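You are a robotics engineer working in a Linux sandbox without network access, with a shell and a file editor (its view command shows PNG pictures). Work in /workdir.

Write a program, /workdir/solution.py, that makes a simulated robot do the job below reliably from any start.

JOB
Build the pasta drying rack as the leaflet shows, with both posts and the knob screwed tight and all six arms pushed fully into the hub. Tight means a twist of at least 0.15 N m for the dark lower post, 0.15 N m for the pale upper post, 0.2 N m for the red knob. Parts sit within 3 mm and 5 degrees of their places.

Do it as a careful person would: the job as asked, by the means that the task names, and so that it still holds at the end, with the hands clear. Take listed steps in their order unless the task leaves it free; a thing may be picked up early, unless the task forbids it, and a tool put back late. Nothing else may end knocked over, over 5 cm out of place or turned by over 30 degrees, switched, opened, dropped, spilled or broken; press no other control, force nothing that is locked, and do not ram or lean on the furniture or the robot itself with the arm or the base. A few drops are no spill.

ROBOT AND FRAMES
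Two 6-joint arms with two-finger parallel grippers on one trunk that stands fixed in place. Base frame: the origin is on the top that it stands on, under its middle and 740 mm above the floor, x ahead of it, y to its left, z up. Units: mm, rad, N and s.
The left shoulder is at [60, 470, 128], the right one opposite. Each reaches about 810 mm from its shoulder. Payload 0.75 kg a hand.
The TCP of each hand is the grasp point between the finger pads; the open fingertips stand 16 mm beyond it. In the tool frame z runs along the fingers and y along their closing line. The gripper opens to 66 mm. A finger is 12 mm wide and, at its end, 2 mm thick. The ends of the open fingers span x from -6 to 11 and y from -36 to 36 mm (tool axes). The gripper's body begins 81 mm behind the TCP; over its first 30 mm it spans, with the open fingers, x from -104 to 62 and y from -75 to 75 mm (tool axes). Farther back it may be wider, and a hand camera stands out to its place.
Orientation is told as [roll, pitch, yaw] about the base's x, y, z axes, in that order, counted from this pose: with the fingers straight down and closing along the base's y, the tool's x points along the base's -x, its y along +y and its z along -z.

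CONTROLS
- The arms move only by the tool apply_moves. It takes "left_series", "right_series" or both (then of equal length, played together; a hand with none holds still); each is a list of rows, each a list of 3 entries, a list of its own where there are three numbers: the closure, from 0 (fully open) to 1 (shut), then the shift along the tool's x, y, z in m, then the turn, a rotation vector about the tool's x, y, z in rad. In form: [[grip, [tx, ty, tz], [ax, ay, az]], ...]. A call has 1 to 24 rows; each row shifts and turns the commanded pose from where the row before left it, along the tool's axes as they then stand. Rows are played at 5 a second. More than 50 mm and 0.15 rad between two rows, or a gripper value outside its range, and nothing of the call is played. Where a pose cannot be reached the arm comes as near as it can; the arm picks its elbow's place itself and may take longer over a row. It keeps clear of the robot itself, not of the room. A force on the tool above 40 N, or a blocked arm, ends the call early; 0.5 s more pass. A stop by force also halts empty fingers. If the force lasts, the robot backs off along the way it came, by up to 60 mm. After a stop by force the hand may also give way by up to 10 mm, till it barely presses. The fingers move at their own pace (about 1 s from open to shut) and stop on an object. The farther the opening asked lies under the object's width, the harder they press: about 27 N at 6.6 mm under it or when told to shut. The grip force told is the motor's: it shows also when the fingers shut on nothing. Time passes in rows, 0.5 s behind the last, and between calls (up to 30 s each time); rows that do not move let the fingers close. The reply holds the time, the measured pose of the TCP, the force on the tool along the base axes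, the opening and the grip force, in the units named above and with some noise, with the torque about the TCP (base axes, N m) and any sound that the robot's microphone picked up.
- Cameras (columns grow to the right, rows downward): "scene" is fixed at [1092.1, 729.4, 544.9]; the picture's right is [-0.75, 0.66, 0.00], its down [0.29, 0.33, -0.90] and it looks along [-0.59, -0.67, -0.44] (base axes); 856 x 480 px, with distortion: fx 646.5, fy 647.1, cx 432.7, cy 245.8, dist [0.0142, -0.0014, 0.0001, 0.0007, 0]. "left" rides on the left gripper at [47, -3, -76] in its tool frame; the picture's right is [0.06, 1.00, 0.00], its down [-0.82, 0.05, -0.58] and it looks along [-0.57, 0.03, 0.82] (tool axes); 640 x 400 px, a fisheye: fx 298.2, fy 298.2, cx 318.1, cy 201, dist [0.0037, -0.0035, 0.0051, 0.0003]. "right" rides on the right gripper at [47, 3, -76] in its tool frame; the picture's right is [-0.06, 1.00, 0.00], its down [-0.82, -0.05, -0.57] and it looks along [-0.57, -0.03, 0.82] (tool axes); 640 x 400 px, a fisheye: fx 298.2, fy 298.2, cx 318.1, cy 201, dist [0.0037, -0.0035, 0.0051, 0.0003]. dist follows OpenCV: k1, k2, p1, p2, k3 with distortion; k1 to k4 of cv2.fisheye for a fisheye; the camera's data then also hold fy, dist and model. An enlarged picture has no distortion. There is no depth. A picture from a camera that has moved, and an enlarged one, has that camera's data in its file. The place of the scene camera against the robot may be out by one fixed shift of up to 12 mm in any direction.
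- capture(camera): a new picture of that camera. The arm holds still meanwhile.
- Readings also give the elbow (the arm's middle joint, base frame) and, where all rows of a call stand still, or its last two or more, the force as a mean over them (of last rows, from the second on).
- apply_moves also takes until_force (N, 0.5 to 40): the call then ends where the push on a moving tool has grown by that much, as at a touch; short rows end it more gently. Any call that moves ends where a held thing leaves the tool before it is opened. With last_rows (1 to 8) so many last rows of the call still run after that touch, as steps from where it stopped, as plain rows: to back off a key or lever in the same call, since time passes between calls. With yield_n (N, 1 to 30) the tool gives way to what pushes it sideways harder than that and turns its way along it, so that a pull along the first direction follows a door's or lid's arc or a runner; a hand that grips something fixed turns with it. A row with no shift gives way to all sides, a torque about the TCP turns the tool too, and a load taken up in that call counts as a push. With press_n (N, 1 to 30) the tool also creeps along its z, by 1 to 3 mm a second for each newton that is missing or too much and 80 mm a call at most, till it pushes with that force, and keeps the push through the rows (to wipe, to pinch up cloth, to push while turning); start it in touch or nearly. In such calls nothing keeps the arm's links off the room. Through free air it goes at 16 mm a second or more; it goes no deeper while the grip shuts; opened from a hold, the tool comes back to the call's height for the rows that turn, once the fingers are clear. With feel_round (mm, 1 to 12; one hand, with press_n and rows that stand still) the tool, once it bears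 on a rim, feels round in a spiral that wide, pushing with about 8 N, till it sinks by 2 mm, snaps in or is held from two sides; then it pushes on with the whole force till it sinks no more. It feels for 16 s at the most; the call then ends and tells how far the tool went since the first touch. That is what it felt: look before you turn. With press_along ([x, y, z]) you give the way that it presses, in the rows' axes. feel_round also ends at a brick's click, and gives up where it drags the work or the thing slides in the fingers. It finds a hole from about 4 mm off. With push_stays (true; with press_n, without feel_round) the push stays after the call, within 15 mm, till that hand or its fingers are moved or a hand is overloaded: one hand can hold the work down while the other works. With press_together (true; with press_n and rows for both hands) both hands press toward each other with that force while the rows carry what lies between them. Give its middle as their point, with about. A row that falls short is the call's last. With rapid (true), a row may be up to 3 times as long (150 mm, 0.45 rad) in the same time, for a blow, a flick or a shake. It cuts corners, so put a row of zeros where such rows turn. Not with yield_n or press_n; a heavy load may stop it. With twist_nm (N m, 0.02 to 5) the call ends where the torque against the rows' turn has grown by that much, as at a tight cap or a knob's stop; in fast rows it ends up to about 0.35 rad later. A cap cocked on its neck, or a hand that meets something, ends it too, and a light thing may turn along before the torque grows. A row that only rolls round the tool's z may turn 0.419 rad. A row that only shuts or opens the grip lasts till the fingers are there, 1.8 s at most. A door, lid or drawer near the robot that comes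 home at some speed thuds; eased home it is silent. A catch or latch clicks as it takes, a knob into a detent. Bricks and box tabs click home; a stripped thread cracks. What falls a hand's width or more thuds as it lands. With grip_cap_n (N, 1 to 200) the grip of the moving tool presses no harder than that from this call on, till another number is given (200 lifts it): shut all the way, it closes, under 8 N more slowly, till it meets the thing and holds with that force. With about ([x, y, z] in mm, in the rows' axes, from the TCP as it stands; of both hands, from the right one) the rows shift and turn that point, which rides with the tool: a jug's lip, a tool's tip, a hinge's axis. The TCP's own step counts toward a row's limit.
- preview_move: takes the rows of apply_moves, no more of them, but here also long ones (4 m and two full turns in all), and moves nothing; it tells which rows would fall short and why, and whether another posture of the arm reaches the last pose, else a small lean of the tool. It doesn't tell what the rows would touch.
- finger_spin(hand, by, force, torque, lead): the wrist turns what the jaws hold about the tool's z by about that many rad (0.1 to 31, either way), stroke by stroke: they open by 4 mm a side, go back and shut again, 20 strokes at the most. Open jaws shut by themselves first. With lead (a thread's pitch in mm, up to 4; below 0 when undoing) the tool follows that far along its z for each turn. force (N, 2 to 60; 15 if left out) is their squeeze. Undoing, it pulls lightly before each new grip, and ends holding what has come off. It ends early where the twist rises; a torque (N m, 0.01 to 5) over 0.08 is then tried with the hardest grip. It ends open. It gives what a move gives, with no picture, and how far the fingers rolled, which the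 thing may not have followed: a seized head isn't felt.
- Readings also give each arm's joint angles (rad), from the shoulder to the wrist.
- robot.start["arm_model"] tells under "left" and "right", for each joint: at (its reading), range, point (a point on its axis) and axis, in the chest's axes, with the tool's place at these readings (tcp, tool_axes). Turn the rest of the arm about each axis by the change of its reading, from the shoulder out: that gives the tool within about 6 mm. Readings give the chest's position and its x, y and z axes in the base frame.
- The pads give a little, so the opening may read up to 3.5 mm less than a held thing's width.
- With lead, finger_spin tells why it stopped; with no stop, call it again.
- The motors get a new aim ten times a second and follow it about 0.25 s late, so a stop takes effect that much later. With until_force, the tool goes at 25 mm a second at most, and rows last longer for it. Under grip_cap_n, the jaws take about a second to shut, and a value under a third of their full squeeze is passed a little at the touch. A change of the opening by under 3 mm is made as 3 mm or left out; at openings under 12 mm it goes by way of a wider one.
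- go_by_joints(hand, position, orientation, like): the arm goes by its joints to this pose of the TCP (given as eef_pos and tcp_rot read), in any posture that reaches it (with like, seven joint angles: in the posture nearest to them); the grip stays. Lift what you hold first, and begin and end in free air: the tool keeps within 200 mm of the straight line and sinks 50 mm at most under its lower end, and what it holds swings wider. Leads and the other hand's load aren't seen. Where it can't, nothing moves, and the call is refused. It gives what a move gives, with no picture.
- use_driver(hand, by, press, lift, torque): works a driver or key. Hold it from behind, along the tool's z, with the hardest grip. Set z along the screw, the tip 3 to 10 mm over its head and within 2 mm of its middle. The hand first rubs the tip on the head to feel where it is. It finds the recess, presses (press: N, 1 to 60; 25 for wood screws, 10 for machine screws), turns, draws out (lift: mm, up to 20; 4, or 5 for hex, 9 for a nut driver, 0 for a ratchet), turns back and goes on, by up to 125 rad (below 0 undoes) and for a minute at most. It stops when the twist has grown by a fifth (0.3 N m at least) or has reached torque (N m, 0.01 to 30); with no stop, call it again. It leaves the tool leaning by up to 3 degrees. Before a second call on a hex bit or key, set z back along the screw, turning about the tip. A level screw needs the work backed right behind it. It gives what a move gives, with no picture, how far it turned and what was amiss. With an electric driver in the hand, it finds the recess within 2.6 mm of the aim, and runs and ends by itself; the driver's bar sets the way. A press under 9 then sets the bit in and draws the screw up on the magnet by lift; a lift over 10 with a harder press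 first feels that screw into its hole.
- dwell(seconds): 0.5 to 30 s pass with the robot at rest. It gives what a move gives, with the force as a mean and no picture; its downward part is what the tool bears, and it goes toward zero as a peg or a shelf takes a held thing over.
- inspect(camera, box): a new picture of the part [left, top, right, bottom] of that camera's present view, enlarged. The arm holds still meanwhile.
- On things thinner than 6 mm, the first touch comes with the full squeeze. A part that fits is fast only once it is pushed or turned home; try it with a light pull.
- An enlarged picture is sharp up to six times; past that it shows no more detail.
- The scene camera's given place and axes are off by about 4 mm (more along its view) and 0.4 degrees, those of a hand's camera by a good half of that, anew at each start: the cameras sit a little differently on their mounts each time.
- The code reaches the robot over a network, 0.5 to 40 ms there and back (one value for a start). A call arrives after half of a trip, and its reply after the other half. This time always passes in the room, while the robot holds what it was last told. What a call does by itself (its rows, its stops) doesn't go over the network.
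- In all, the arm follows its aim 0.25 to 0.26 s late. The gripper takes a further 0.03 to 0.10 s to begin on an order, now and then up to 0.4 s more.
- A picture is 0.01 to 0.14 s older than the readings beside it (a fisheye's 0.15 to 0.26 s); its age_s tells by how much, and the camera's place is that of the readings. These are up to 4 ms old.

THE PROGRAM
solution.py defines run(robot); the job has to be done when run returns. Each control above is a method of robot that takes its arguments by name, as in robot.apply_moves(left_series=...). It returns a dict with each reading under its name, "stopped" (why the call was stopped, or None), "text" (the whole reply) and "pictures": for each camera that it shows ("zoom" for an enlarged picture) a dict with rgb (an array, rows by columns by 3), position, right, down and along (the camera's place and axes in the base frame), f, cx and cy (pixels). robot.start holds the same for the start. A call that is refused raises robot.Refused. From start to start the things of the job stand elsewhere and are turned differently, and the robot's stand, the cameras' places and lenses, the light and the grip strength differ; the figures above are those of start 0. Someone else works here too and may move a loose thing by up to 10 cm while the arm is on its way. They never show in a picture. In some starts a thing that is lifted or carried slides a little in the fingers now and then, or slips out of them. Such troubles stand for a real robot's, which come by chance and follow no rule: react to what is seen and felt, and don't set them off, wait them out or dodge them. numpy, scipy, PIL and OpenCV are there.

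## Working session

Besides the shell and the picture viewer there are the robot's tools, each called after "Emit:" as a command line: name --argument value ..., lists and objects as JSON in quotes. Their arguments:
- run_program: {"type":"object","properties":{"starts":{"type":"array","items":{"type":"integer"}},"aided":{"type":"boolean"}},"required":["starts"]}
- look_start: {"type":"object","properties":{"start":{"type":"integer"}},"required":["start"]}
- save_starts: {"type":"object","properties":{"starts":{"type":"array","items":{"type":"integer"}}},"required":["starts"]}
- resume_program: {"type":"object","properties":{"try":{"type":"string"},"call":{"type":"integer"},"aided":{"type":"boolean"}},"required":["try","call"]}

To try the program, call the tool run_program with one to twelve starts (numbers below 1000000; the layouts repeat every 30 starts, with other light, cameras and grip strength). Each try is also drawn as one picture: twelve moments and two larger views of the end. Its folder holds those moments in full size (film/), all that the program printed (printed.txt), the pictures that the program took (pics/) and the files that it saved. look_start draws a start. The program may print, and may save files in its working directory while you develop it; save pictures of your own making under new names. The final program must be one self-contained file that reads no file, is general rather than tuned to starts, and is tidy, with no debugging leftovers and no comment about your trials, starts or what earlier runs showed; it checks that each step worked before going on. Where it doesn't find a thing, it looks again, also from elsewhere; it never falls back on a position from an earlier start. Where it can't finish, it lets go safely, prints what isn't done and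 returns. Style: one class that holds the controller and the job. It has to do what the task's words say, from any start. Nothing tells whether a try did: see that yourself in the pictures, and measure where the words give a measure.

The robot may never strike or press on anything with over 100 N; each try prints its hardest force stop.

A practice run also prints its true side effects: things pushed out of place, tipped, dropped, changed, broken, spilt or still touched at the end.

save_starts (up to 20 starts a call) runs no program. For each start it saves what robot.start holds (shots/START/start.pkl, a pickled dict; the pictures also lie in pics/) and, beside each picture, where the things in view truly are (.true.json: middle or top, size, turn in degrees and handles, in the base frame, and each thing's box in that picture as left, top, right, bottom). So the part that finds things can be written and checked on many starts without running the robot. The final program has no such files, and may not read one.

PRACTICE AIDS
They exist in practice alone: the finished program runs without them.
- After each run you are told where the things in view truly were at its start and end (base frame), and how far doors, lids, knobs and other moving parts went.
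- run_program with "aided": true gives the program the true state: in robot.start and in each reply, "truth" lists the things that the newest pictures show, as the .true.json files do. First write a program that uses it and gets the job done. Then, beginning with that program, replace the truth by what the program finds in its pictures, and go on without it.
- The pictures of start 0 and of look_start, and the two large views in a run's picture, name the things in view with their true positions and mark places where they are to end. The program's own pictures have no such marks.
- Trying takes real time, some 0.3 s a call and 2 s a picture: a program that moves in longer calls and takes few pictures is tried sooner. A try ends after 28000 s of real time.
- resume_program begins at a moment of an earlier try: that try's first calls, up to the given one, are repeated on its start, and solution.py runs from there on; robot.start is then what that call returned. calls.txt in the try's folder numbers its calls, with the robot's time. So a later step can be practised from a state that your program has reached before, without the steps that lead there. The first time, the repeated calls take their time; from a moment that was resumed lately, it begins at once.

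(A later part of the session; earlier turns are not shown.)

```bash
cd /workdir; ls; wc -l src/*
```

```text
exp
pics
runs
scratch
shots
solution.py
src
start0
tools
    87 src/a_head.py
   252 src/b_shapes.py
   100 src/c_views.py
   287 src/d_fit.py
   126 src/e_arm.py
    89 src/f_grasps.py
   102 src/g_find.py
   312 src/k_robot.py
   157 src/l_look.py
   254 src/n_handle.py
   239 src/p_rack.py
   346 src/q_spokes.py
    42 src/r_job.py
  2393 total
```

```bash
cd /workdir; cat src/q_spokes.py
```

```text
    # ------------------------------------------------------------ the wooden arms

    def hole_way(self, hole):
        return self.hub.at[:3, :3] @ HOLES[hole]

    def spoke_pose(self, hole, depth, roll=0.0, end=1):
        """The pose of a wooden arm with one end or the other so deep in a hole. Without roll, its upper side is up."""
        way = HOLES[hole]
        return self.hub.at @ pose(way * (HUB_FLAT + 70 - depth) + EZ * HOLE_Z, turn(way * roll) @ frame(way * end, EZ))

    def tool_for(self, arm, hole, depth, roll):
        hold = arm.load.links[-1].at
        return self.spoke_pose(hole, depth, roll, np.sign(hold[0, 2])) @ inv(hold)

    def tip_in_hole(self, dowel, hole):
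        """A wooden arm's inner end against the mouth of a hole: to the side, upward and inward."""
        ends = apply(inv(self.hub.at) @ dowel.at, [70 * EZ, -70 * EZ]) - HOLES[hole] * HUB_FLAT - EZ * HOLE_Z
        return ends[np.argmin(ends @ HOLES[hole])] @ np.column_stack([np.cross(EZ, HOLES[hole]), EZ, -HOLES[hole]])

    def depth_in(self, dowel, hole):
        """How deep a wooden arm sits in a hole; below zero if it is not in it."""
        side, up, depth = self.tip_in_hole(dowel, hole)
        return depth if np.hypot(side, up) < 3.5 and depth < HOLE_DEPTH + 6 else min(depth, -1.0)

    def on_spoke(self, hole, reach):
        """The point of a wooden arm's axis that lies so far from the hub's, and its way from there to the hole's axis."""
        dowel, way, centre = self.spokes[hole], self.hole_way(hole), apply(self.hub.at, EZ * HOLE_Z)
        point = apply(dowel.at, EZ * (reach - (dowel.at[:3, 3] - centre) @ way) / (dowel.at[:3, 2] @ way))
        return point, centre + way * reach - point

    def outer_end(self, hole):
        dowel = self.spokes[hole]
        return apply(dowel.at, 70 * EZ * np.sign(dowel.at[:3, 2] @ self.hole_way(hole)))

    def seek_spoke(self, hole, views):
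        """Tries a wooden arm in all the ways that it can sit in its hole, and leaves it in the one that fits best."""
        dowel, way = self.spokes[hole], HOLES[hole]
        own, pivot = dowel.links[-1], way * (HUB_FLAT - 6) + EZ * HOLE_Z
        low, high = np.array([HOLE_DEPTH if dowel.home else 3, -11, -11]), np.array([HOLE_DEPTH + 1.5 * (not dowel.home), 11, 11])

        def seated(tried):
            axes = frame(np.column_stack([np.full(len(tried), 125), tried[:, 1:]]) @ [way, np.cross(EZ, way), EZ], EZ)
            return axes, pivot + axes[..., 2] * (76 - tried[:, :1])

        chance, tried, before = np.random.default_rng(0), np.array([[HOLE_DEPTH, 0, 0]]), own.at[:3, 3]
        for reach, count in ((1.6, 600 if dowel.home else 3000), (0.8, 800), (0.4, 500), (0.2, 300), (0, 0)):
            axes, origins = seated(tried)
            reset(own, pose(origins[0], axes[0]))
            self.place_parts()
            if not count:
                break
            fresh = chance.uniform(low, high, (count, 3)) if len(tried) == 1 else tried[np.arange(count) % len(tried)]
            tried = np.clip(np.vstack([tried, fresh + chance.normal(0, reach, (count, 3)) * [2, 1, 1]]), low, high)
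            axes, origins = seated(tried)
            outlines = (visible_outline(view, dowel, self.parts, 8.0) for view in views)
            score = sum((agreement(seen, self.hub.at[:3, :3] @ axes, apply(self.hub.at, origins), reach)
                         for seen in outlines if seen), -0.004 * ((origins - before) ** 2).sum(1))
            tried = tried[np.argsort(-score)[:int(25 * reach)]]
        dowel.score = score.max()
        blur(own, (0.15, 0.15, 0.1 if dowel.home else 0.5), (0.2, 0.2, 0), frame(way, EZ), pivot)

    def look_at_hub(self, arms, holes=(), shift=1.5):
        """Measures the hub, the wooden arms that are held at it and those in the holes; tells whether all were seen."""
        loads, spokes = [arm.load for arm in arms if arm.load], [self.spokes[hole] for hole in holes]
        for doubt in (shift, 4 * shift + 4):
            blur(self.foot.links[0], (doubt, doubt, 0.2), (0.1, 0.1, 0))
            blur(self.hub.links[-1], 0.02, (0, 0, doubt))
            for load in loads:
                blur(load.links[-1], (doubt, 0.1, 0.4 * doubt), (0.2, doubt, 0.3), about=np.zeros(3))
            window = middle(self.hub) + np.array([[x, y, z] for x in (-45, 45) for y in (-45, 45) for z in (-25, 25)])
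            wide = np.vstack([window] + [apply(b.at, skin("arm")) for b in loads + spokes])
            ends = np.array([self.outer_end(hole) + EZ * z for hole in holes for z in (-14, 14)]).reshape(-1, 3)
            views = [self.picture(arm.camera, np.vstack([window, apply(arm.joints.at, [0, 0, 10]),
                                                         ends[norm(ends - arm.joints.at[:3, 3], axis=1) < 110]])) for arm in arms]
            views = [view for view in views + [self.picture(self.scene, wide, 10.0)] if view]
            seen = self.look([self.pale, self.hub, self.knob] + loads, views)
            if all(b in seen for b in [self.hub] + loads):
                for hole in holes:
                    self.seek_spoke(hole, views)
                if len(self.look(spokes, views)) == len(spokes):
                    return True
        return False

    def watch_hub(self, arms, holes=(), shift=1.5):
        if not self.look_at_hub(arms, holes, shift):
            raise RuntimeError("the hub or a wooden arm at it is not seen where it should be")

    def is_filled(self, hole, arms=()):
        """Looks whether a wooden arm that is out of the hands is in a hole, and counts it to the rack or as lost."""
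        dowel = self.spokes.get(hole) or next((b for b in self.dowels if not self.knows(b)), None)
        if dowel is None:
            return False
        depth = self.depth_in(dowel, hole) if hole in self.spokes else 0
        self.forget(dowel)
        reset(dowel.links[0], inv(self.hub.at) @ self.spoke_pose(hole, depth if depth > 2 else 10))
        dowel.links, self.spokes[hole] = self.hub.links + dowel.links, dowel
        self.remember(dowel)
        self.rack = [b for b in self.rack if b is not dowel]
        if self.look_at_hub(arms, [hole], 2.5):
            self.rack.append(dowel)
        else:
            self.forget(self.spokes.pop(hole))
        return hole in self.spokes

    def fetch_dowel(self, arm, hole):
        """Picks a wooden arm up, a lost one first, so that it can be offered to a hole with as little roll as may be."""
        dowel = min((b for b in self.dowels if b not in self.rack and b is not arm.other.load),
                    key=lambda b: norm(middle(b) - arm.shoulder) * self.knows(b))
        choices = [np.array([self.spoke_pose(hole, 14, rad(roll), end) for roll in rolls for end in (1, -1)])
                   for rolls in ((0,), (-6, 6), range(0, 360, 10))]
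        self.fetch(dowel, choices, self.hole_way(hole) * 40, [arm])

    def free_rolls(self, arm, hole, depths, opening):
        """What it costs to hold the wooden arm at a hole, for each of ROLLS."""
        q, costs = joints_for(arm, np.array([[self.tool_for(arm, hole, depth, roll) for roll in ROLLS] for depth in depths]))
        costs, upright = costs.max(0), np.array([self.tool_for(arm, hole, 0, roll)[2, 2] < -0.42 for roll in ROLLS])
        usable = np.isfinite(costs) & upright
        if usable.any():
            usable[usable] = self.clearances(arm, q[-1, usable], opening) > 2
        return np.where(usable, costs, np.inf)

    def present(self, arm, hole):
        """Brings the end of the held wooden arm into the mouth of a hole; returns its roll there."""
        dowel, hold = arm.load, arm.load.links[-1].at
        costs = self.free_rolls(arm, hole, (-22, 14), 34) + np.minimum(((ROLLS - self.first_roll(arm, hole)) / rad(4)) ** 2, 12)
        if not np.isfinite(costs).any():
            self.put_down(arm, np.vstack(self.free_rests(dowel, [arm])))
            raise RuntimeError("a wooden arm cannot be brought to its hole as it is held")
        roll, tip = ROLLS[costs.argmin()], apply(hold, -70 * EZ * np.sign(hold[0, 2]))
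        self.travel(arm, self.solved(arm, self.tool_for(arm, hole, -22, roll)), 12.0)
        for _ in range(4):
            for depth in (-6, -3):
                self.watch_load(arm)
                self.slide(arm, self.tool_for(arm, hole, depth, roll), 6.0, 1.0, tip)
            if self.try_depth(arm, hole, 5, roll) > 2.5:
                return roll
            self.slide(arm, self.tool_for(arm, hole, -8, roll), 4.0)
        raise RuntimeError("a wooden arm does not go into its hole")

    def first_roll(self, arm, hole):
        return 0.0

    def watch_load(self, arm):
        seen = self.look_at_hub([arm])
        if not self.holds(arm):
            raise RuntimeError("a wooden arm slipped out of the fingers")
        if not seen and not (self.look_at_load(arm) and self.look_at_hub([arm])):
            raise RuntimeError("the hub or the wooden arm before it is not seen")

    def try_depth(self, arm, hole, depth, roll):
        """Moves the held wooden arm gently toward a depth in its hole; returns the depth that it has then."""
        self.lower(arm, self.tool_for(arm, hole, depth, roll), 2.5)
        self.watch_load(arm)
        say('try', arm.name, hole, depth, 'roll %.0f' % np.degrees(roll), self.tip_in_hole(arm.load, hole), self.hub.at[:3, 3])
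        return self.depth_in(arm.load, hole)

    def twist(self, arm, hole, roll):
        """Rolls the held wooden arm a step farther in its hole, if need be with a new grip; returns the tool's roll."""
        free = np.roll(np.isfinite(self.free_rolls(arm, hole, (2, 14), 30)), -np.abs(wrap(ROLLS - roll)).argmin())
        ahead, behind = (np.argmin(side) * (ROLLS[1] - ROLLS[0]) for side in (free[:0:-1], free[1:])[::int(arm.side)])
        if ahead < TWIST_STEP:
            self.set_fingers(arm, 26)
            behind = min(behind, 2 * TWIST_STEP)
            for step in np.linspace(0, behind, 4)[1:]:
                self.slide(arm, self.tool_for(arm, hole, 14, roll + arm.side * step), 8.0)
            roll, ahead = roll + arm.side * behind, ahead + behind
            self.settle(arm, self.tool_for(arm, hole, 14, roll), 1.2)
            self.set_fingers(arm, 0.0)
            self.watch_load(arm)
        roll -= arm.side * min(ahead, TWIST_STEP)
        self.twisted -= arm.side * min(ahead, TWIST_STEP)
        self.lower(arm, self.tool_for(arm, hole, 14, roll), 6.0)
        return roll

    def insert(self, arm, hole):
        """Puts a wooden arm into a hole till its tight part holds it. One that finds no hold is twisted and tried again."""
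        self.watch_hub([], (), 3.0)
        if not arm.load:
            self.fetch_dowel(arm, hole)
        roll = self.present(arm, hole)
        self.twisted = roll
        for _ in range(16):
            rest = self.hub.at[:3, 3]
            if self.try_depth(arm, hole, 13.5, roll) < 9.3:
                say('CAUGHT', arm.name, hole, 'az %.0f' % np.degrees(azimuth(self.hole_way(hole))), 'twist %.0f' % np.degrees(self.twisted), 'rho %.0f' % np.degrees(np.arcsin(arm.joints.at[2, 1])))
                break
            roll, rest = self.twist(arm, hole, roll), self.hub.at[:3, 3]
            if self.try_depth(arm, hole, 7, roll) > 11.5:
                say('CAUGHT LATE', arm.name, hole, 'twist %.0f' % np.degrees(self.twisted))
                break
            self.try_depth(arm, hole, 3.5, roll)
        else:
            say('NEVER CAUGHT')
        way = self.hole_way(hole)
        self.lower(arm, shifted(arm.joints.at, 0.8 * way * (way @ (rest - self.hub.at[:3, 3]))), 3.0)
        self.leave_in_hole(arm, hole)
        if not self.is_filled(hole, [arm]):
            raise RuntimeError("a wooden arm did not stay in its hole")
        self.park(arm)

    def leave_in_hole(self, arm, hole):
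        self.spokes[hole] = arm.load
        self.release(arm, 34, self.hub)
        self.slide(arm, backed(arm.joints.at, 35), 8.0)

    def press_inward(self, tools, way):
        """The left hand pushes against the way and the right one along it, harder step by step and then less again.
        A hand that is driven back pushes harder, so the rack stays where it is."""
        leads, farthest = [arm.lead for arm in self.arms], np.full(2, -np.inf)

        def push(forces):
            return self.exert([(arm, tool, -arm.side * way * force) for arm, tool, force in zip(self.arms, tools, forces)])

        for force in [*range(3, PUSH, 3), PUSH, PUSH]:
            gone = np.array([-arm.side * way @ arm.joints.at[:3, 3] for arm in self.arms])
            farthest = np.maximum(farthest, gone)
            stopped = push(force + np.clip(0.6 * (farthest - gone - 1), 0, 5))
            self.watch(force)
            if stopped or max(norm(arm.force) for arm in self.arms) > 34 or (farthest - gone).max() > 14:
                break
        for share in (0.7, 0.4, 0.15) if not stopped else ():
            push([force * share] * 2)
        for arm, lead in zip(self.arms, leads):
            arm.lead = lead
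        self.glide([(arm, [arm.q]) for arm in self.arms])

    def watch(self, force):
        pass

    def tools_along(self, hole, reach, contact):
        """Tool poses, leaning away from the hub and rolled in steps, with a point of the hand on a hole's axis."""
        axes = turn(EY * rad(20)) @ DOWN @ turn(EZ * np.pi)
        on_axis = self.hub.at @ pose(HOLES[hole] * reach + EZ * HOLE_Z, frame(EZ, HOLES[hole]))
        return np.array([on_axis @ pose(r=turn(EX * rad(roll)) @ axes) @ pose(-np.array(contact)) for roll in LEANS])

    def handiest(self, arm, tools, opening, hole):
        """Of rows of tool poses, one row for each of LEANS, the one that is easiest and begins clear of everything."""
        costs = joints_for(arm, tools)[1].max(1) + (LEANS / 50) ** 2
        best = self.free_goal(arm, tools[:, 0], costs, opening, [self.spokes[hole]])
        if best is None:
            raise RuntimeError(f"the {arm.name} hand does not get to a wooden arm")
        return best

    def push_home(self, holes):
        """Presses two opposite wooden arms into the hub, with the sides of the shut fingers on their ends."""
        choices = []

        def tool_at(index, gap):
            on_axis = self.tools_along(holes[index], 0, PUSHER)[choices[index]]
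            return shifted(on_axis, self.outer_end(holes[index]) + self.hole_way(holes[index]) * gap - apply(on_axis, PUSHER))

        for index, (arm, hole) in enumerate(zip(self.arms, holes)):
            arm.asked = 34
            choices.append(self.handiest(arm, np.stack([self.tools_along(hole, r, PUSHER) for r in (186, 140)], 1), 34, hole))
            self.travel(arm, self.solved(arm, tool_at(index, 22)), 10.0)
        self.watch_hub(self.arms, holes)
        for index, arm in enumerate(self.arms):
            arm.asked = 0.0
            self.slide(arm, tool_at(index, 2), 6.0, 1.2, PUSHER)
        self.press_inward([self.tools_along(hole, 150, PUSHER)[i] for hole, i in zip(holes, choices)], self.hole_way(holes[0]))
        for arm, hole in zip(self.arms, holes):
            arm.asked = 0.0
        self.glide([(arm, self.line(arm, shifted(arm.joints.at, self.hole_way(hole) * 16))) for arm, hole in zip(self.arms, holes)], 5.0)
        for arm in self.arms:
            self.set_fingers(arm, 34)
        self.watch_hub(self.arms, holes, 4.0)
        self.watch('pushed')
        if min(self.depth_in(self.spokes[hole], hole) for hole in holes) < HOLE_DEPTH - 1.2:
            raise RuntimeError("a wooden arm has not gone all the way into the hub")

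    def fit_pair(self, holes):
        for arm, hole in zip(self.arms, holes):
            if arm.load or not self.is_filled(hole):
                self.insert(arm, hole)
        self.push_home(holes)

    def pinch_spokes(self, hands, angle=0.0):
        """Grips wooden arms on the rack, given as (arm, hole), in a way that lets the rack be turned by the angle."""
        for arm, hole in hands:
            turns = np.array([turned(np.eye(4), -EZ * a, self.hub.at[:3, 3]) for a in np.linspace(0, angle, 8)])
            best = self.handiest(arm, turns @ self.tools_along(hole, PINCH_REACH, PINCH)[:, None], 34, hole)

            def tool():
                return shifted(self.tools_along(hole, PINCH_REACH, PINCH)[best], -self.on_spoke(hole, PINCH_REACH)[1])

            arm.asked = 34
            self.travel(arm, self.solved(arm, backed(tool(), 30)), 10.0)
            self.watch_hub([arm], [hole])
            self.slide(arm, tool(), 8.0, 1.2)
        for arm, _ in hands:
            self.set_fingers(arm, 0.0)

    def turn_rack(self, holes, angle):
        """Turns the rack clockwise, the way that tightens it, by the two opposite wooden arms that the hands grip."""
        centre, before = self.hub.at[:3, 3], [arm.joints.at[:3, 3] for arm in self.arms]
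        turns = np.array([turned(np.eye(4), -EZ * a, centre) for a in np.linspace(0, angle, 20)[1:]])
        leads = [arm.lead for arm in self.arms]
        self.glide([(arm, list(self.solved(arm, turns @ arm.joints.at))) for arm in self.arms], 12.0)
        after = [arm.joints.at[:3, 3] for arm in self.arms]
        for arm, lead in zip(self.arms, leads):
            arm.lead = lead
        own, base = self.hub.links[-1], self.foot.links[0]
        own.at = own.at @ pose(r=turn(EZ * wrap(azimuth(after[0] - after[1]) - azimuth(before[0] - before[1]))))
        base.at = shifted(base.at, (np.mean(after, 0) - np.mean(before, 0)) * [1, 1, 0])
        self.place_parts()

    def straighten(self, hands, angle=0.0):
        """Grips wooden arms, turns the rack by them if an angle is given, and sets them true to their holes."""
        arms, holes = zip(*hands)
        self.pinch_spokes(hands, angle + rad(4) * (angle > 0))
        if angle:
            self.turn_rack(holes, angle)
        for attempt in range(6):
            self.watch_hub(arms, holes, 1.5 if attempt else 4.0)
            self.watch('straighten')
            misses = [(arm, self.on_spoke(hole, PINCH_REACH)[1]) for arm, hole in hands]
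            misses = [(arm, miss) for arm, miss in misses if norm(miss) > 1.0]
            if not misses:
                break
            self.glide([(arm, self.line(arm, shifted(arm.joints.at, miss))) for arm, miss in misses], 2.5)
        for arm in arms:
            self.set_fingers(arm, 34)
        for arm in arms:
            self.slide(arm, backed(arm.joints.at, 32), 8.0)
        self.watch_hub(arms, holes)
        self.watch('let go')
        if max(norm(self.on_spoke(hole, 80)[1]) for hole in holes) > 1.6:
            raise RuntimeError("a wooden arm does not stand straight")

    def turn_on(self, holes, last):
        """Sets a pair of wooden arms straight and, but for the last, turns the next pair of holes toward the hands."""
        angle = 0.0 if last else wrap(azimuth(self.hole_way((holes[0] + 1) % 6)) - FACING)
        self.straighten(list(zip(self.arms, holes)), angle * (angle > rad(12)))
        for arm in self.arms:
            self.park(arm)

    def fit_spokes(self):
        self.persist(self.watch_hub, [], (), 4.0)
        first = max(range(6), key=lambda hole: self.hole_way(hole) @ heading(FACING))
        for pair in range(3):
            holes = self.holes = (first + pair) % 6, (first + pair + 3) % 6
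            self.persist(self.fit_pair, holes)
            checkpoint(self, 'pair%d' % pair)
            self.persist(self.turn_on, holes, pair == 2)
            say('PAIR DONE', pair, dow(self))
```

```bash
cd /workdir; cat src/k_robot.py src/r_job.py
```

```text
# ---------------------------------------------------------------- the controller and the job

FULL_OPENING = 66.0
FRICTION_BAND, SAG = rad([0.1, 0.95, 0.35, 0.1, 0.22, 0.1]), rad([0, -1.0, -0.2, 0, -0.1, 0])
STIFFNESS = np.array([190, 190, 190, 90, 90, 30]) * 1000.0


class RackBuilder:
    """A step that cannot be done raises RuntimeError with the reason."""

    def __init__(self, robot):
        self.robot, self.belief = robot, make_belief()
        self.parts, self.fixtures, self.spokes, self.rise = [], [], {}, 0.0
        self.arms = self.left, self.right = [make_arm(name, robot.start) for name in ("left", "right")]
        for arm, other in zip(self.arms, self.arms[::-1]):
            arm.other, arm.load, arm.asked, arm.sent = other, None, FULL_OPENING, FULL_OPENING
            arm.lead = SAG.copy()
            arm.joints = link(np.eye(4), self.belief, arm)
            self.belief.covariance[arm.joints.index, arm.joints.index] = np.diag(np.r_[JOINT_ERROR, JOINT_WANDER] ** 2)
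        self.note_readings(robot.start)
        self.scene = self.make_camera("scene", [], np.eye(4), 9.0, 0.4)
        for arm in self.arms:
            arm.aim, arm.last_seen = arm.q.copy(), arm.q.copy()
            arm.camera = self.make_camera(arm.name, [arm.joints], arm.read, 2.5, 0.25)
        things = [part(kind, link(np.eye(4), self.belief))
                  for kind in ["foot", "dark", "pale", "hub", "knob", "leaflet"] + ["tray"] * 2 + ["arm"] * 6]
        self.foot, self.dark, self.pale, self.hub, self.knob, self.leaflet = things[:6]
        self.trays, self.dowels, self.rack = things[6:8], things[8:], [self.foot]

    # ------------------------------------------------------------ talking to the robot

    def call(self, name, **arguments):
        try:
            reply = getattr(self.robot, name)(**arguments)
        except self.robot.Refused as refusal:
            raise RuntimeError(f"the robot refused a step ({refusal})") from refusal
        if "left_eef_pos" in reply:
            self.note_readings(reply)
        return reply

    def note_readings(self, reply):
        """The joint angles are told coarsely, so they are refined from the told pose of the tool."""
        for arm in self.arms:
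            axes = Rotation.from_euler("xyz", reply[arm.name + "_tcp_rot"]).as_matrix() @ DOWN
            arm.read = pose(reply[arm.name + "_eef_pos"], axes)
            q = np.array(reply[arm.name + "_joint angles"])[JOINTS] * arm.sign
            slope, coarse = jacobian(arm, q), forward(arm, q)
            weight = np.r_[np.full(3, 1 / 0.15), np.full(3, 1 / 0.0006)]
            miss = np.r_[arm.read[:3, 3] - coarse[:3, 3], rotvec(axes @ coarse[:3, :3].T)]
            rows = slope * weight[:, None]
            arm.q = q + np.linalg.solve(rows.T @ rows + np.eye(6) / 0.0005 ** 2, rows.T @ (miss * weight))
            arm.force = np.array(reply.get(arm.name + "_mean force", reply[arm.name + "_ft_force"]))
            arm.torque = np.array(reply[arm.name + "_torque"])
            arm.opening, arm.squeeze = reply[arm.name + "_opening"], reply[arm.name + "_grasp_force"]
            place_tool(arm.joints)
        self.place_parts()

    def place_parts(self):
        for body in self.parts + self.fixtures:
            body.at = chained(body.links)

    def play(self, paths, **options):
        """Plays a row for each set of joint aims in paths, a list of (arm, aims), once the fingers have the opening
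        asked of them; returns why it stopped, or None."""
        if any(arm.asked != arm.sent and np.any(path[0] != arm.aim) for arm, path in paths):
            paths = [(arm, [arm.aim, *path]) for arm, path in paths]
        count = max(len(path) for _, path in paths)
        paths = [(arm, list(path) + [path[-1]] * (count - len(path))) for arm, path in paths]
        for first in range(0, count, 24):
            series = {}
            for arm, path in paths:
                rows, before = [], forward(arm, arm.aim)
                for q in path[first:first + 24]:
                    after = forward(arm, q)
                    step = inv(before) @ after
                    rows.append([1 - arm.asked / FULL_OPENING, (step[:3, 3] / 1000).tolist(), rotvec(step).tolist()])
                    before, arm.aim = after, np.array(q)
                series[arm.name + "_series"], arm.sent = rows, arm.asked
            reply = self.call("apply_moves", **series, **options)
            if reply["stopped"]:
                for arm, _ in paths:
                    arm.aim = arm.q.copy()
                return reply["stopped"]
            for arm, _ in paths:
                if np.abs(arm.aim - arm.q).max() > 0.2 or f"{arm.name} hand out of reach" in reply["text"]:
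                    self.take_bearings(arm)
                    return "the arm did not follow its aim"
        return None

    def set_fingers(self, arm, opening):
        arm.asked = float(np.clip(opening, 0, FULL_OPENING))
        self.play([(arm, [arm.aim])])

    def take_bearings(self, arm):
        """Gives the arm an absolute aim, since rows only count from the last one."""
        aim = arm.q + arm.lead
        tool = forward(arm, aim)
        self.call("go_by_joints", hand=arm.name, position=tool[:3, 3].tolist(),
                  orientation=Rotation.from_matrix(tool[:3, :3] @ DOWN).as_euler("xyz").tolist(),
                  like=np.insert(aim * arm.sign, 2, 0.0).tolist())
        arm.aim = aim

    # ------------------------------------------------------------ moving soft joints exactly

    @staticmethod
    def paced(arm, q, waypoints, stride):
        """Joint angles from q through the waypoints, at most stride mm apart and within a row's turn."""
        rows = []
        for goal in waypoints:
            tools = [forward(arm, q + (goal - q) * s) for s in np.linspace(0, 1, 5)]
            shift = max(norm(b[:3, 3] - a[:3, 3]) for a, b in zip(tools, tools[1:])) * 4
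            angle = max(norm(rotvec(inv(a) @ b)) for a, b in zip(tools, tools[1:])) * 4
            n = int(max(1, np.ceil(shift / stride), np.ceil(angle / min(0.144, stride / 100))))
            rows += [q + (goal - q) * (i + 1) / n for i in range(n)]
            q = goal
        return rows

    def glide(self, moves, stride=30.0, **options):
        """Takes the readings through waypoints, given as a list of (arm, waypoints). Each joint's aim leads it by its
        friction, and by an offset that is learnt from where the joints come to rest."""
        paths, lessons = [], []
        for arm, waypoints in moves:
            aims, q, way = [], arm.q, np.zeros(6)
            for goal in self.paced(arm, q, waypoints, stride):
                way = np.where(np.abs(goal - q) > 2e-4, np.sign(goal - q), way)
                aims.append(goal + arm.lead + way * FRICTION_BAND)
                q = goal
            paths.append((arm, self.paced(arm, arm.aim, aims, 45.0) + [aims[-1]] * 2
                          + [aims[-1] - 0.7 * way * FRICTION_BAND]))
            lessons.append((arm, q, np.abs(way) * np.where(np.abs(q - arm.q) > 0.05, 0.6, 0.45)))
        stopped = self.play(paths, **options)
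        for arm, goal, gain in lessons if not stopped else ():
            arm.lead = arm.lead + gain * np.clip(goal - arm.q, -0.02, 0.02)
        return stopped

    def settle(self, arm, tool, within=0.9, point=(0, 0, 0)):
        """Corrects the arm till a point of the tool lies within so many mm of its goal, with the tool about true.
        As each joint that moves adds some scatter, only those that matter are moved."""
        marks = point + np.array([np.zeros(3), -50 * EZ, 30 * EX])
        goal = self.solved(arm, tool)
        for attempt in range(8):
            misses = apply(tool, marks) - apply(arm.joints.at, marks)
            miss = max(norm(misses[0]), 1.4 * norm(misses[1:] - misses[0], axis=1).max())
            if miss < within or attempt == 7:
                return miss
            slope = jacobian(arm, arm.q)
            slope[:3] += np.cross(slope[3:].T, arm.joints.at[:3, :3] @ point).T
            slope[3:] *= 70
            wanted, best = slope @ (goal - arm.q), None
            for chosen in (np.flatnonzero([mask >> j & 1 for j in range(6)]) for mask in range(1, 64)):
                step = np.zeros(6)
                step[chosen] = np.linalg.lstsq(slope[:, chosen], wanted, rcond=None)[0]
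                cost = norm(slope @ step - wanted) ** 2 + 0.04 * len(chosen) + (norm(arm.q + step - goal) / 0.02) ** 2
                best = (cost, step) if best is None or cost < best[0] else best
            if self.glide([(arm, [arm.q + best[1]])], 10.0):
                raise RuntimeError(f"the {arm.name} arm was stopped")

    @staticmethod
    def solved(arm, tool):
        q, cost = joints_for(arm, tool)
        if not np.isfinite(cost).all():
            raise RuntimeError(f"the {arm.name} arm cannot reach its goal")
        return q

    def line(self, arm, tool):
        """Joint waypoints that take the tool straight to a pose."""
        start = arm.joints.at
        count = int(norm(tool[:3, 3] - start[:3, 3]) / 8 + norm(rotvec(inv(start) @ tool)) / 0.08) + 1
        return list(self.solved(arm, np.array([blend(start, tool, (i + 1) / count) for i in range(count)])))

    def relax(self, arm):
        """Lets the arm stop pressing on what it touches."""
        self.glide([(arm, [arm.q])])

    def exert(self, efforts):
        """Each arm, given as (arm, tool, force), keeps to the line through a tool pose and pushes along it."""
        paths = []
        for arm, tool, force in efforts:
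            way = unit(force)
            goal = self.solved(arm, shifted(tool, way * (way @ (arm.joints.at - tool)[:3, 3])))
            slope = jacobian(arm, goal)
            onward = np.clip(np.linalg.solve(slope, np.r_[way, 0, 0, 0]) / 0.0005, -1, 1)
            arm.lead = arm.lead + 0.4 * np.clip(goal - arm.q, -0.02, 0.02)
            aim = goal + arm.lead + onward * FRICTION_BAND + force @ slope[:3] / STIFFNESS
            paths.append((arm, list(np.linspace(arm.aim, aim, 4)[1:]) + [aim] * 2))
        return self.play(paths)

    def slide(self, arm, tool, stride=10.0, within=None, point=(0, 0, 0)):
        if self.glide([(arm, self.line(arm, tool))], stride):
            raise RuntimeError(f"the {arm.name} arm was stopped")
        if within:
            self.settle(arm, tool, within, point)

    # ------------------------------------------------------------ keeping clear of things

    def clearances(self, arm, postures, opening=None, load=None, without=(), beside=None):
        """For each posture the least room (mm) that the arm and its load, given as (kind, hold), have. The other arm
        counts as it stands, or in all the postures given as beside."""
        clouds, margins = zip(*(arm_points(arm, q, arm.opening if opening is None else opening) for q in postures))
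        points, margin = np.array(clouds), margins[0]
        if load is not None:
            carried = apply(load[1], skin(load[0]))
            points = np.concatenate([points, [apply(true_pose(arm, q), carried) for q in postures]], axis=1)
            margin = np.r_[margin, np.zeros(len(carried))]
        room = points[..., 2].copy()
        for body in self.parts + self.fixtures:
            if body is not arm.load and body not in without:
                near = norm(points - middle(body), axis=-1) < bound(body.kind) + 90
                room[near] = np.minimum(room[near], distance(body, points[near]))
        others, other_margins = zip(*(arm_points(arm.other, q, arm.other.opening if beside is None else 54)
                                      for q in ([arm.other.q] if beside is None else beside)))
        others, other_margin = np.vstack(others), np.concatenate(other_margins)
        for radius in np.unique(other_margin):
            room = np.minimum(room, cKDTree(others[other_margin == radius]).query(points, distance_upper_bound=110)[0] - radius - 3)
        return (room - margin).min(1)

    @staticmethod
    def raised(arm, q, height, inward=0.0):
        """The posture with the tool that much higher, and drawn in as far as the arm's reach demands; or q itself."""
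        _, wrist, tool = skeleton(arm, q)
        for step in np.arange(inward, norm((wrist - arm.shoulder)[:2]) - 150, 15) if height else ():
            higher, spare = inverse(arm, shifted(tool, EZ * height - heading(q[0]) * step))
            if spare > 6:
                higher[3::2] = q[3::2] + wrap(higher[3::2] - q[3::2])
                return np.clip(higher, arm.limits[:, 0] + 0.06, arm.limits[:, 1] - 0.06)
        return q

    def way_out(self, arm, q, opening, load, room):
        """Postures from q straight back along the fingers or up, as far as that leads into freer air."""
        tool, best = true_pose(arm, q), (-np.inf, [q])
        for way in (-tool[:3, 2], unit(EZ - tool[:3, 2]), EZ)[::-1 if load else 1]:
            postures, costs = joints_for(arm, np.array([shifted(tool, way * length) for length in range(12, 121, 12)]))
            postures = [q, *postures[np.isfinite(np.cumsum(costs)) & (np.abs(postures - q).max(1) < 1.0)]]
            gaps = self.clearances(arm, postures, opening, load)
            gaps = np.minimum(gaps, room)[:np.argmin(np.r_[gaps > min(gaps[0], 4) - 1, False])]
            if gaps.max() > best[0]:
                best = (gaps.max(), postures[:gaps.argmax() + 1])
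            if best[0] == room:
                break
        return best[1]

    def route(self, arm, goal, room=16.0):
        """Joint waypoints to the goal that keep clear of everything, or None."""
        load = arm.load and (arm.load.kind, arm.load.links[-1].at)
        opening = arm.opening if load else arm.asked
        out, back = (self.way_out(arm, q, opening, load, room) for q in (arm.q, goal))
        start, end = out[-1], back[-1]
        at_ends, places = self.clearances(arm, [start, end], opening, load), [forward(arm, q)[:3, 3] for q in (start, end)]

        def advance(q, waypoints, slack=1.5):
            """The last free posture on the way from q through the waypoints, and whether that is the way's end."""
            postures = self.paced(arm, q, waypoints, 14.0)
            for some in (postures[first:first + 8] for first in range(0, len(postures), 8)):
                gone = norm(np.array([forward(arm, p)[:3, 3] for p in some])[:, None] - places, axis=2)
                needed = np.minimum(room, (at_ends + 0.1 * gone).min(1)) - slack
                free = self.clearances(arm, some, opening, load) > np.maximum(needed, min(at_ends.min() - 1.5, 5))
                if not free.all():
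                    return [q, *some][free.argmin()], False
                q = some[-1]
            return q, True

        lifts = [(0, 0), (40, 0), (90, 0), (160, 0), (60, 90), (230, 40), (150, 150)]
        for first, last in sorted(((a, b) for a in lifts for b in lifts), key=lambda pair: sum(pair[0]) + sum(pair[1])):
            way = [self.raised(arm, start, *first), self.raised(arm, end, *last), end]
            way = [q for q, before in zip(way, [start] + way) if np.abs(q - before).max() > 1e-5] or [end]
            if advance(start, way)[1]:
                break
        else:
            way = self.explore(arm, start, end, lambda q, target: advance(q, [target], 7.0))
        return way and out[1:] + way + back[-2::-1]

    def explore(self, arm, start, end, advance):
        """Joint waypoints to the end, from two trees of random steps that grow toward each other; or None."""
        low = np.maximum(arm.limits[:, 0] + 0.06, [-1.6, -4, arm.lean + 0.19, -4, 0.25, -4])
        high = np.minimum(arm.limits[:, 1] - 0.06, [1.6, 4, 4, 4, 4, 4])
        trees, chance = ([[start]], [[end]]), np.random.default_rng(int(1e5 * norm(arm.q)))

        def grow(tree, target):
            way = min(tree, key=lambda branch: norm((branch[-1] - target) * [3, 3, 2, 1, 1, 0.6]))
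            q, arrived = advance(way[-1], target)
            tree += [way + [q]] if q is not way[-1] else []
            return way + [q], arrived

        for count in range(1500):
            own, other = trees[::1 if count % 2 else -1]
            near = own[chance.integers(len(own))][-1]
            near = near + (self.home(arm) - near) * chance.random() ** 3
            branch = grow(own, np.clip(near + chance.normal(0, chance.choice([0.05, 0.15, 0.4]), 6), low, high))[0]
            second, met = grow(other, branch[-1])
            if met:
                rest, way = (branch + second[-2::-1])[::1 if count % 2 else -1], [start]
                while len(rest) > 1:
                    rest = rest[next((i for i in range(len(rest) - 1, 1, -1) if advance(rest[0], rest[i])[1]), 1):]
                    way.append(rest[0])
                return way[1:]
        return None

    def travel(self, arm, goal, room=16.0):
        way = self.route(arm, goal, room)
        if way is None:
            raise RuntimeError(f"the {arm.name} arm finds no free way")
        if self.glide([(arm, way)], 25.0 if arm.load else 36.0):
            raise RuntimeError(f"the {arm.name} arm was stopped on its way")

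    @staticmethod
    def home(arm):
        return inverse(arm, pose([290, 520 * arm.side, 250], turn(-EY * rad(10)) @ DOWN))[0]

    def park(self, arm):
        if np.abs(arm.q - self.home(arm)).max() > 0.08:
            self.travel(arm, self.home(arm))

    # ------------------------------------------------------------ the job

    def withdraw(self):
        """After a mishap: notes what has slipped out of the hands, and takes them out of the way."""
        for arm in self.arms:
            self.call("dwell", seconds=0.5)
            if arm.load and not self.holds(arm):
                body = arm.load
                self.release(arm, 30)
                self.forget(body)
            elif arm.load in self.dowels and self.hub in self.rack:
                for hole in (hole for hole in range(6) if arm.load and self.depth_in(arm.load, hole) > 2):
                    self.leave_in_hole(arm, hole)
            elif not arm.load and arm.asked < 1 and arm.opening > 5:
                self.set_fingers(arm, arm.opening + 20)
        for arm in self.arms:
            self.park(arm)

    def persist(self, step, *arguments):
        """Does a step, and begins it anew after a mishap."""
        for tries_left in range(4, -1, -1):
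            try:
                return step(*arguments)
            except RuntimeError as trouble:
                say('TROUBLE', step.__name__, trouble, traceback.format_exc()[-900:] if tries_left == 4 else '')
                if not tries_left:
                    raise
                self.withdraw()

    def build_stand(self):
        self.survey()
        self.persist(self.place_foot)
        for body in (self.dark, self.pale, self.hub, self.knob):
            self.persist(self.mount, body)
            if body is self.hub:
                self.rise += self.height_over_seat(body)
                self.withdraw()
            else:
                self.persist(self.screw_tight, body)
            say('DONE', body.kind, self.rise, tt(self, body.kind))
            checkpoint(self, body.kind)
```

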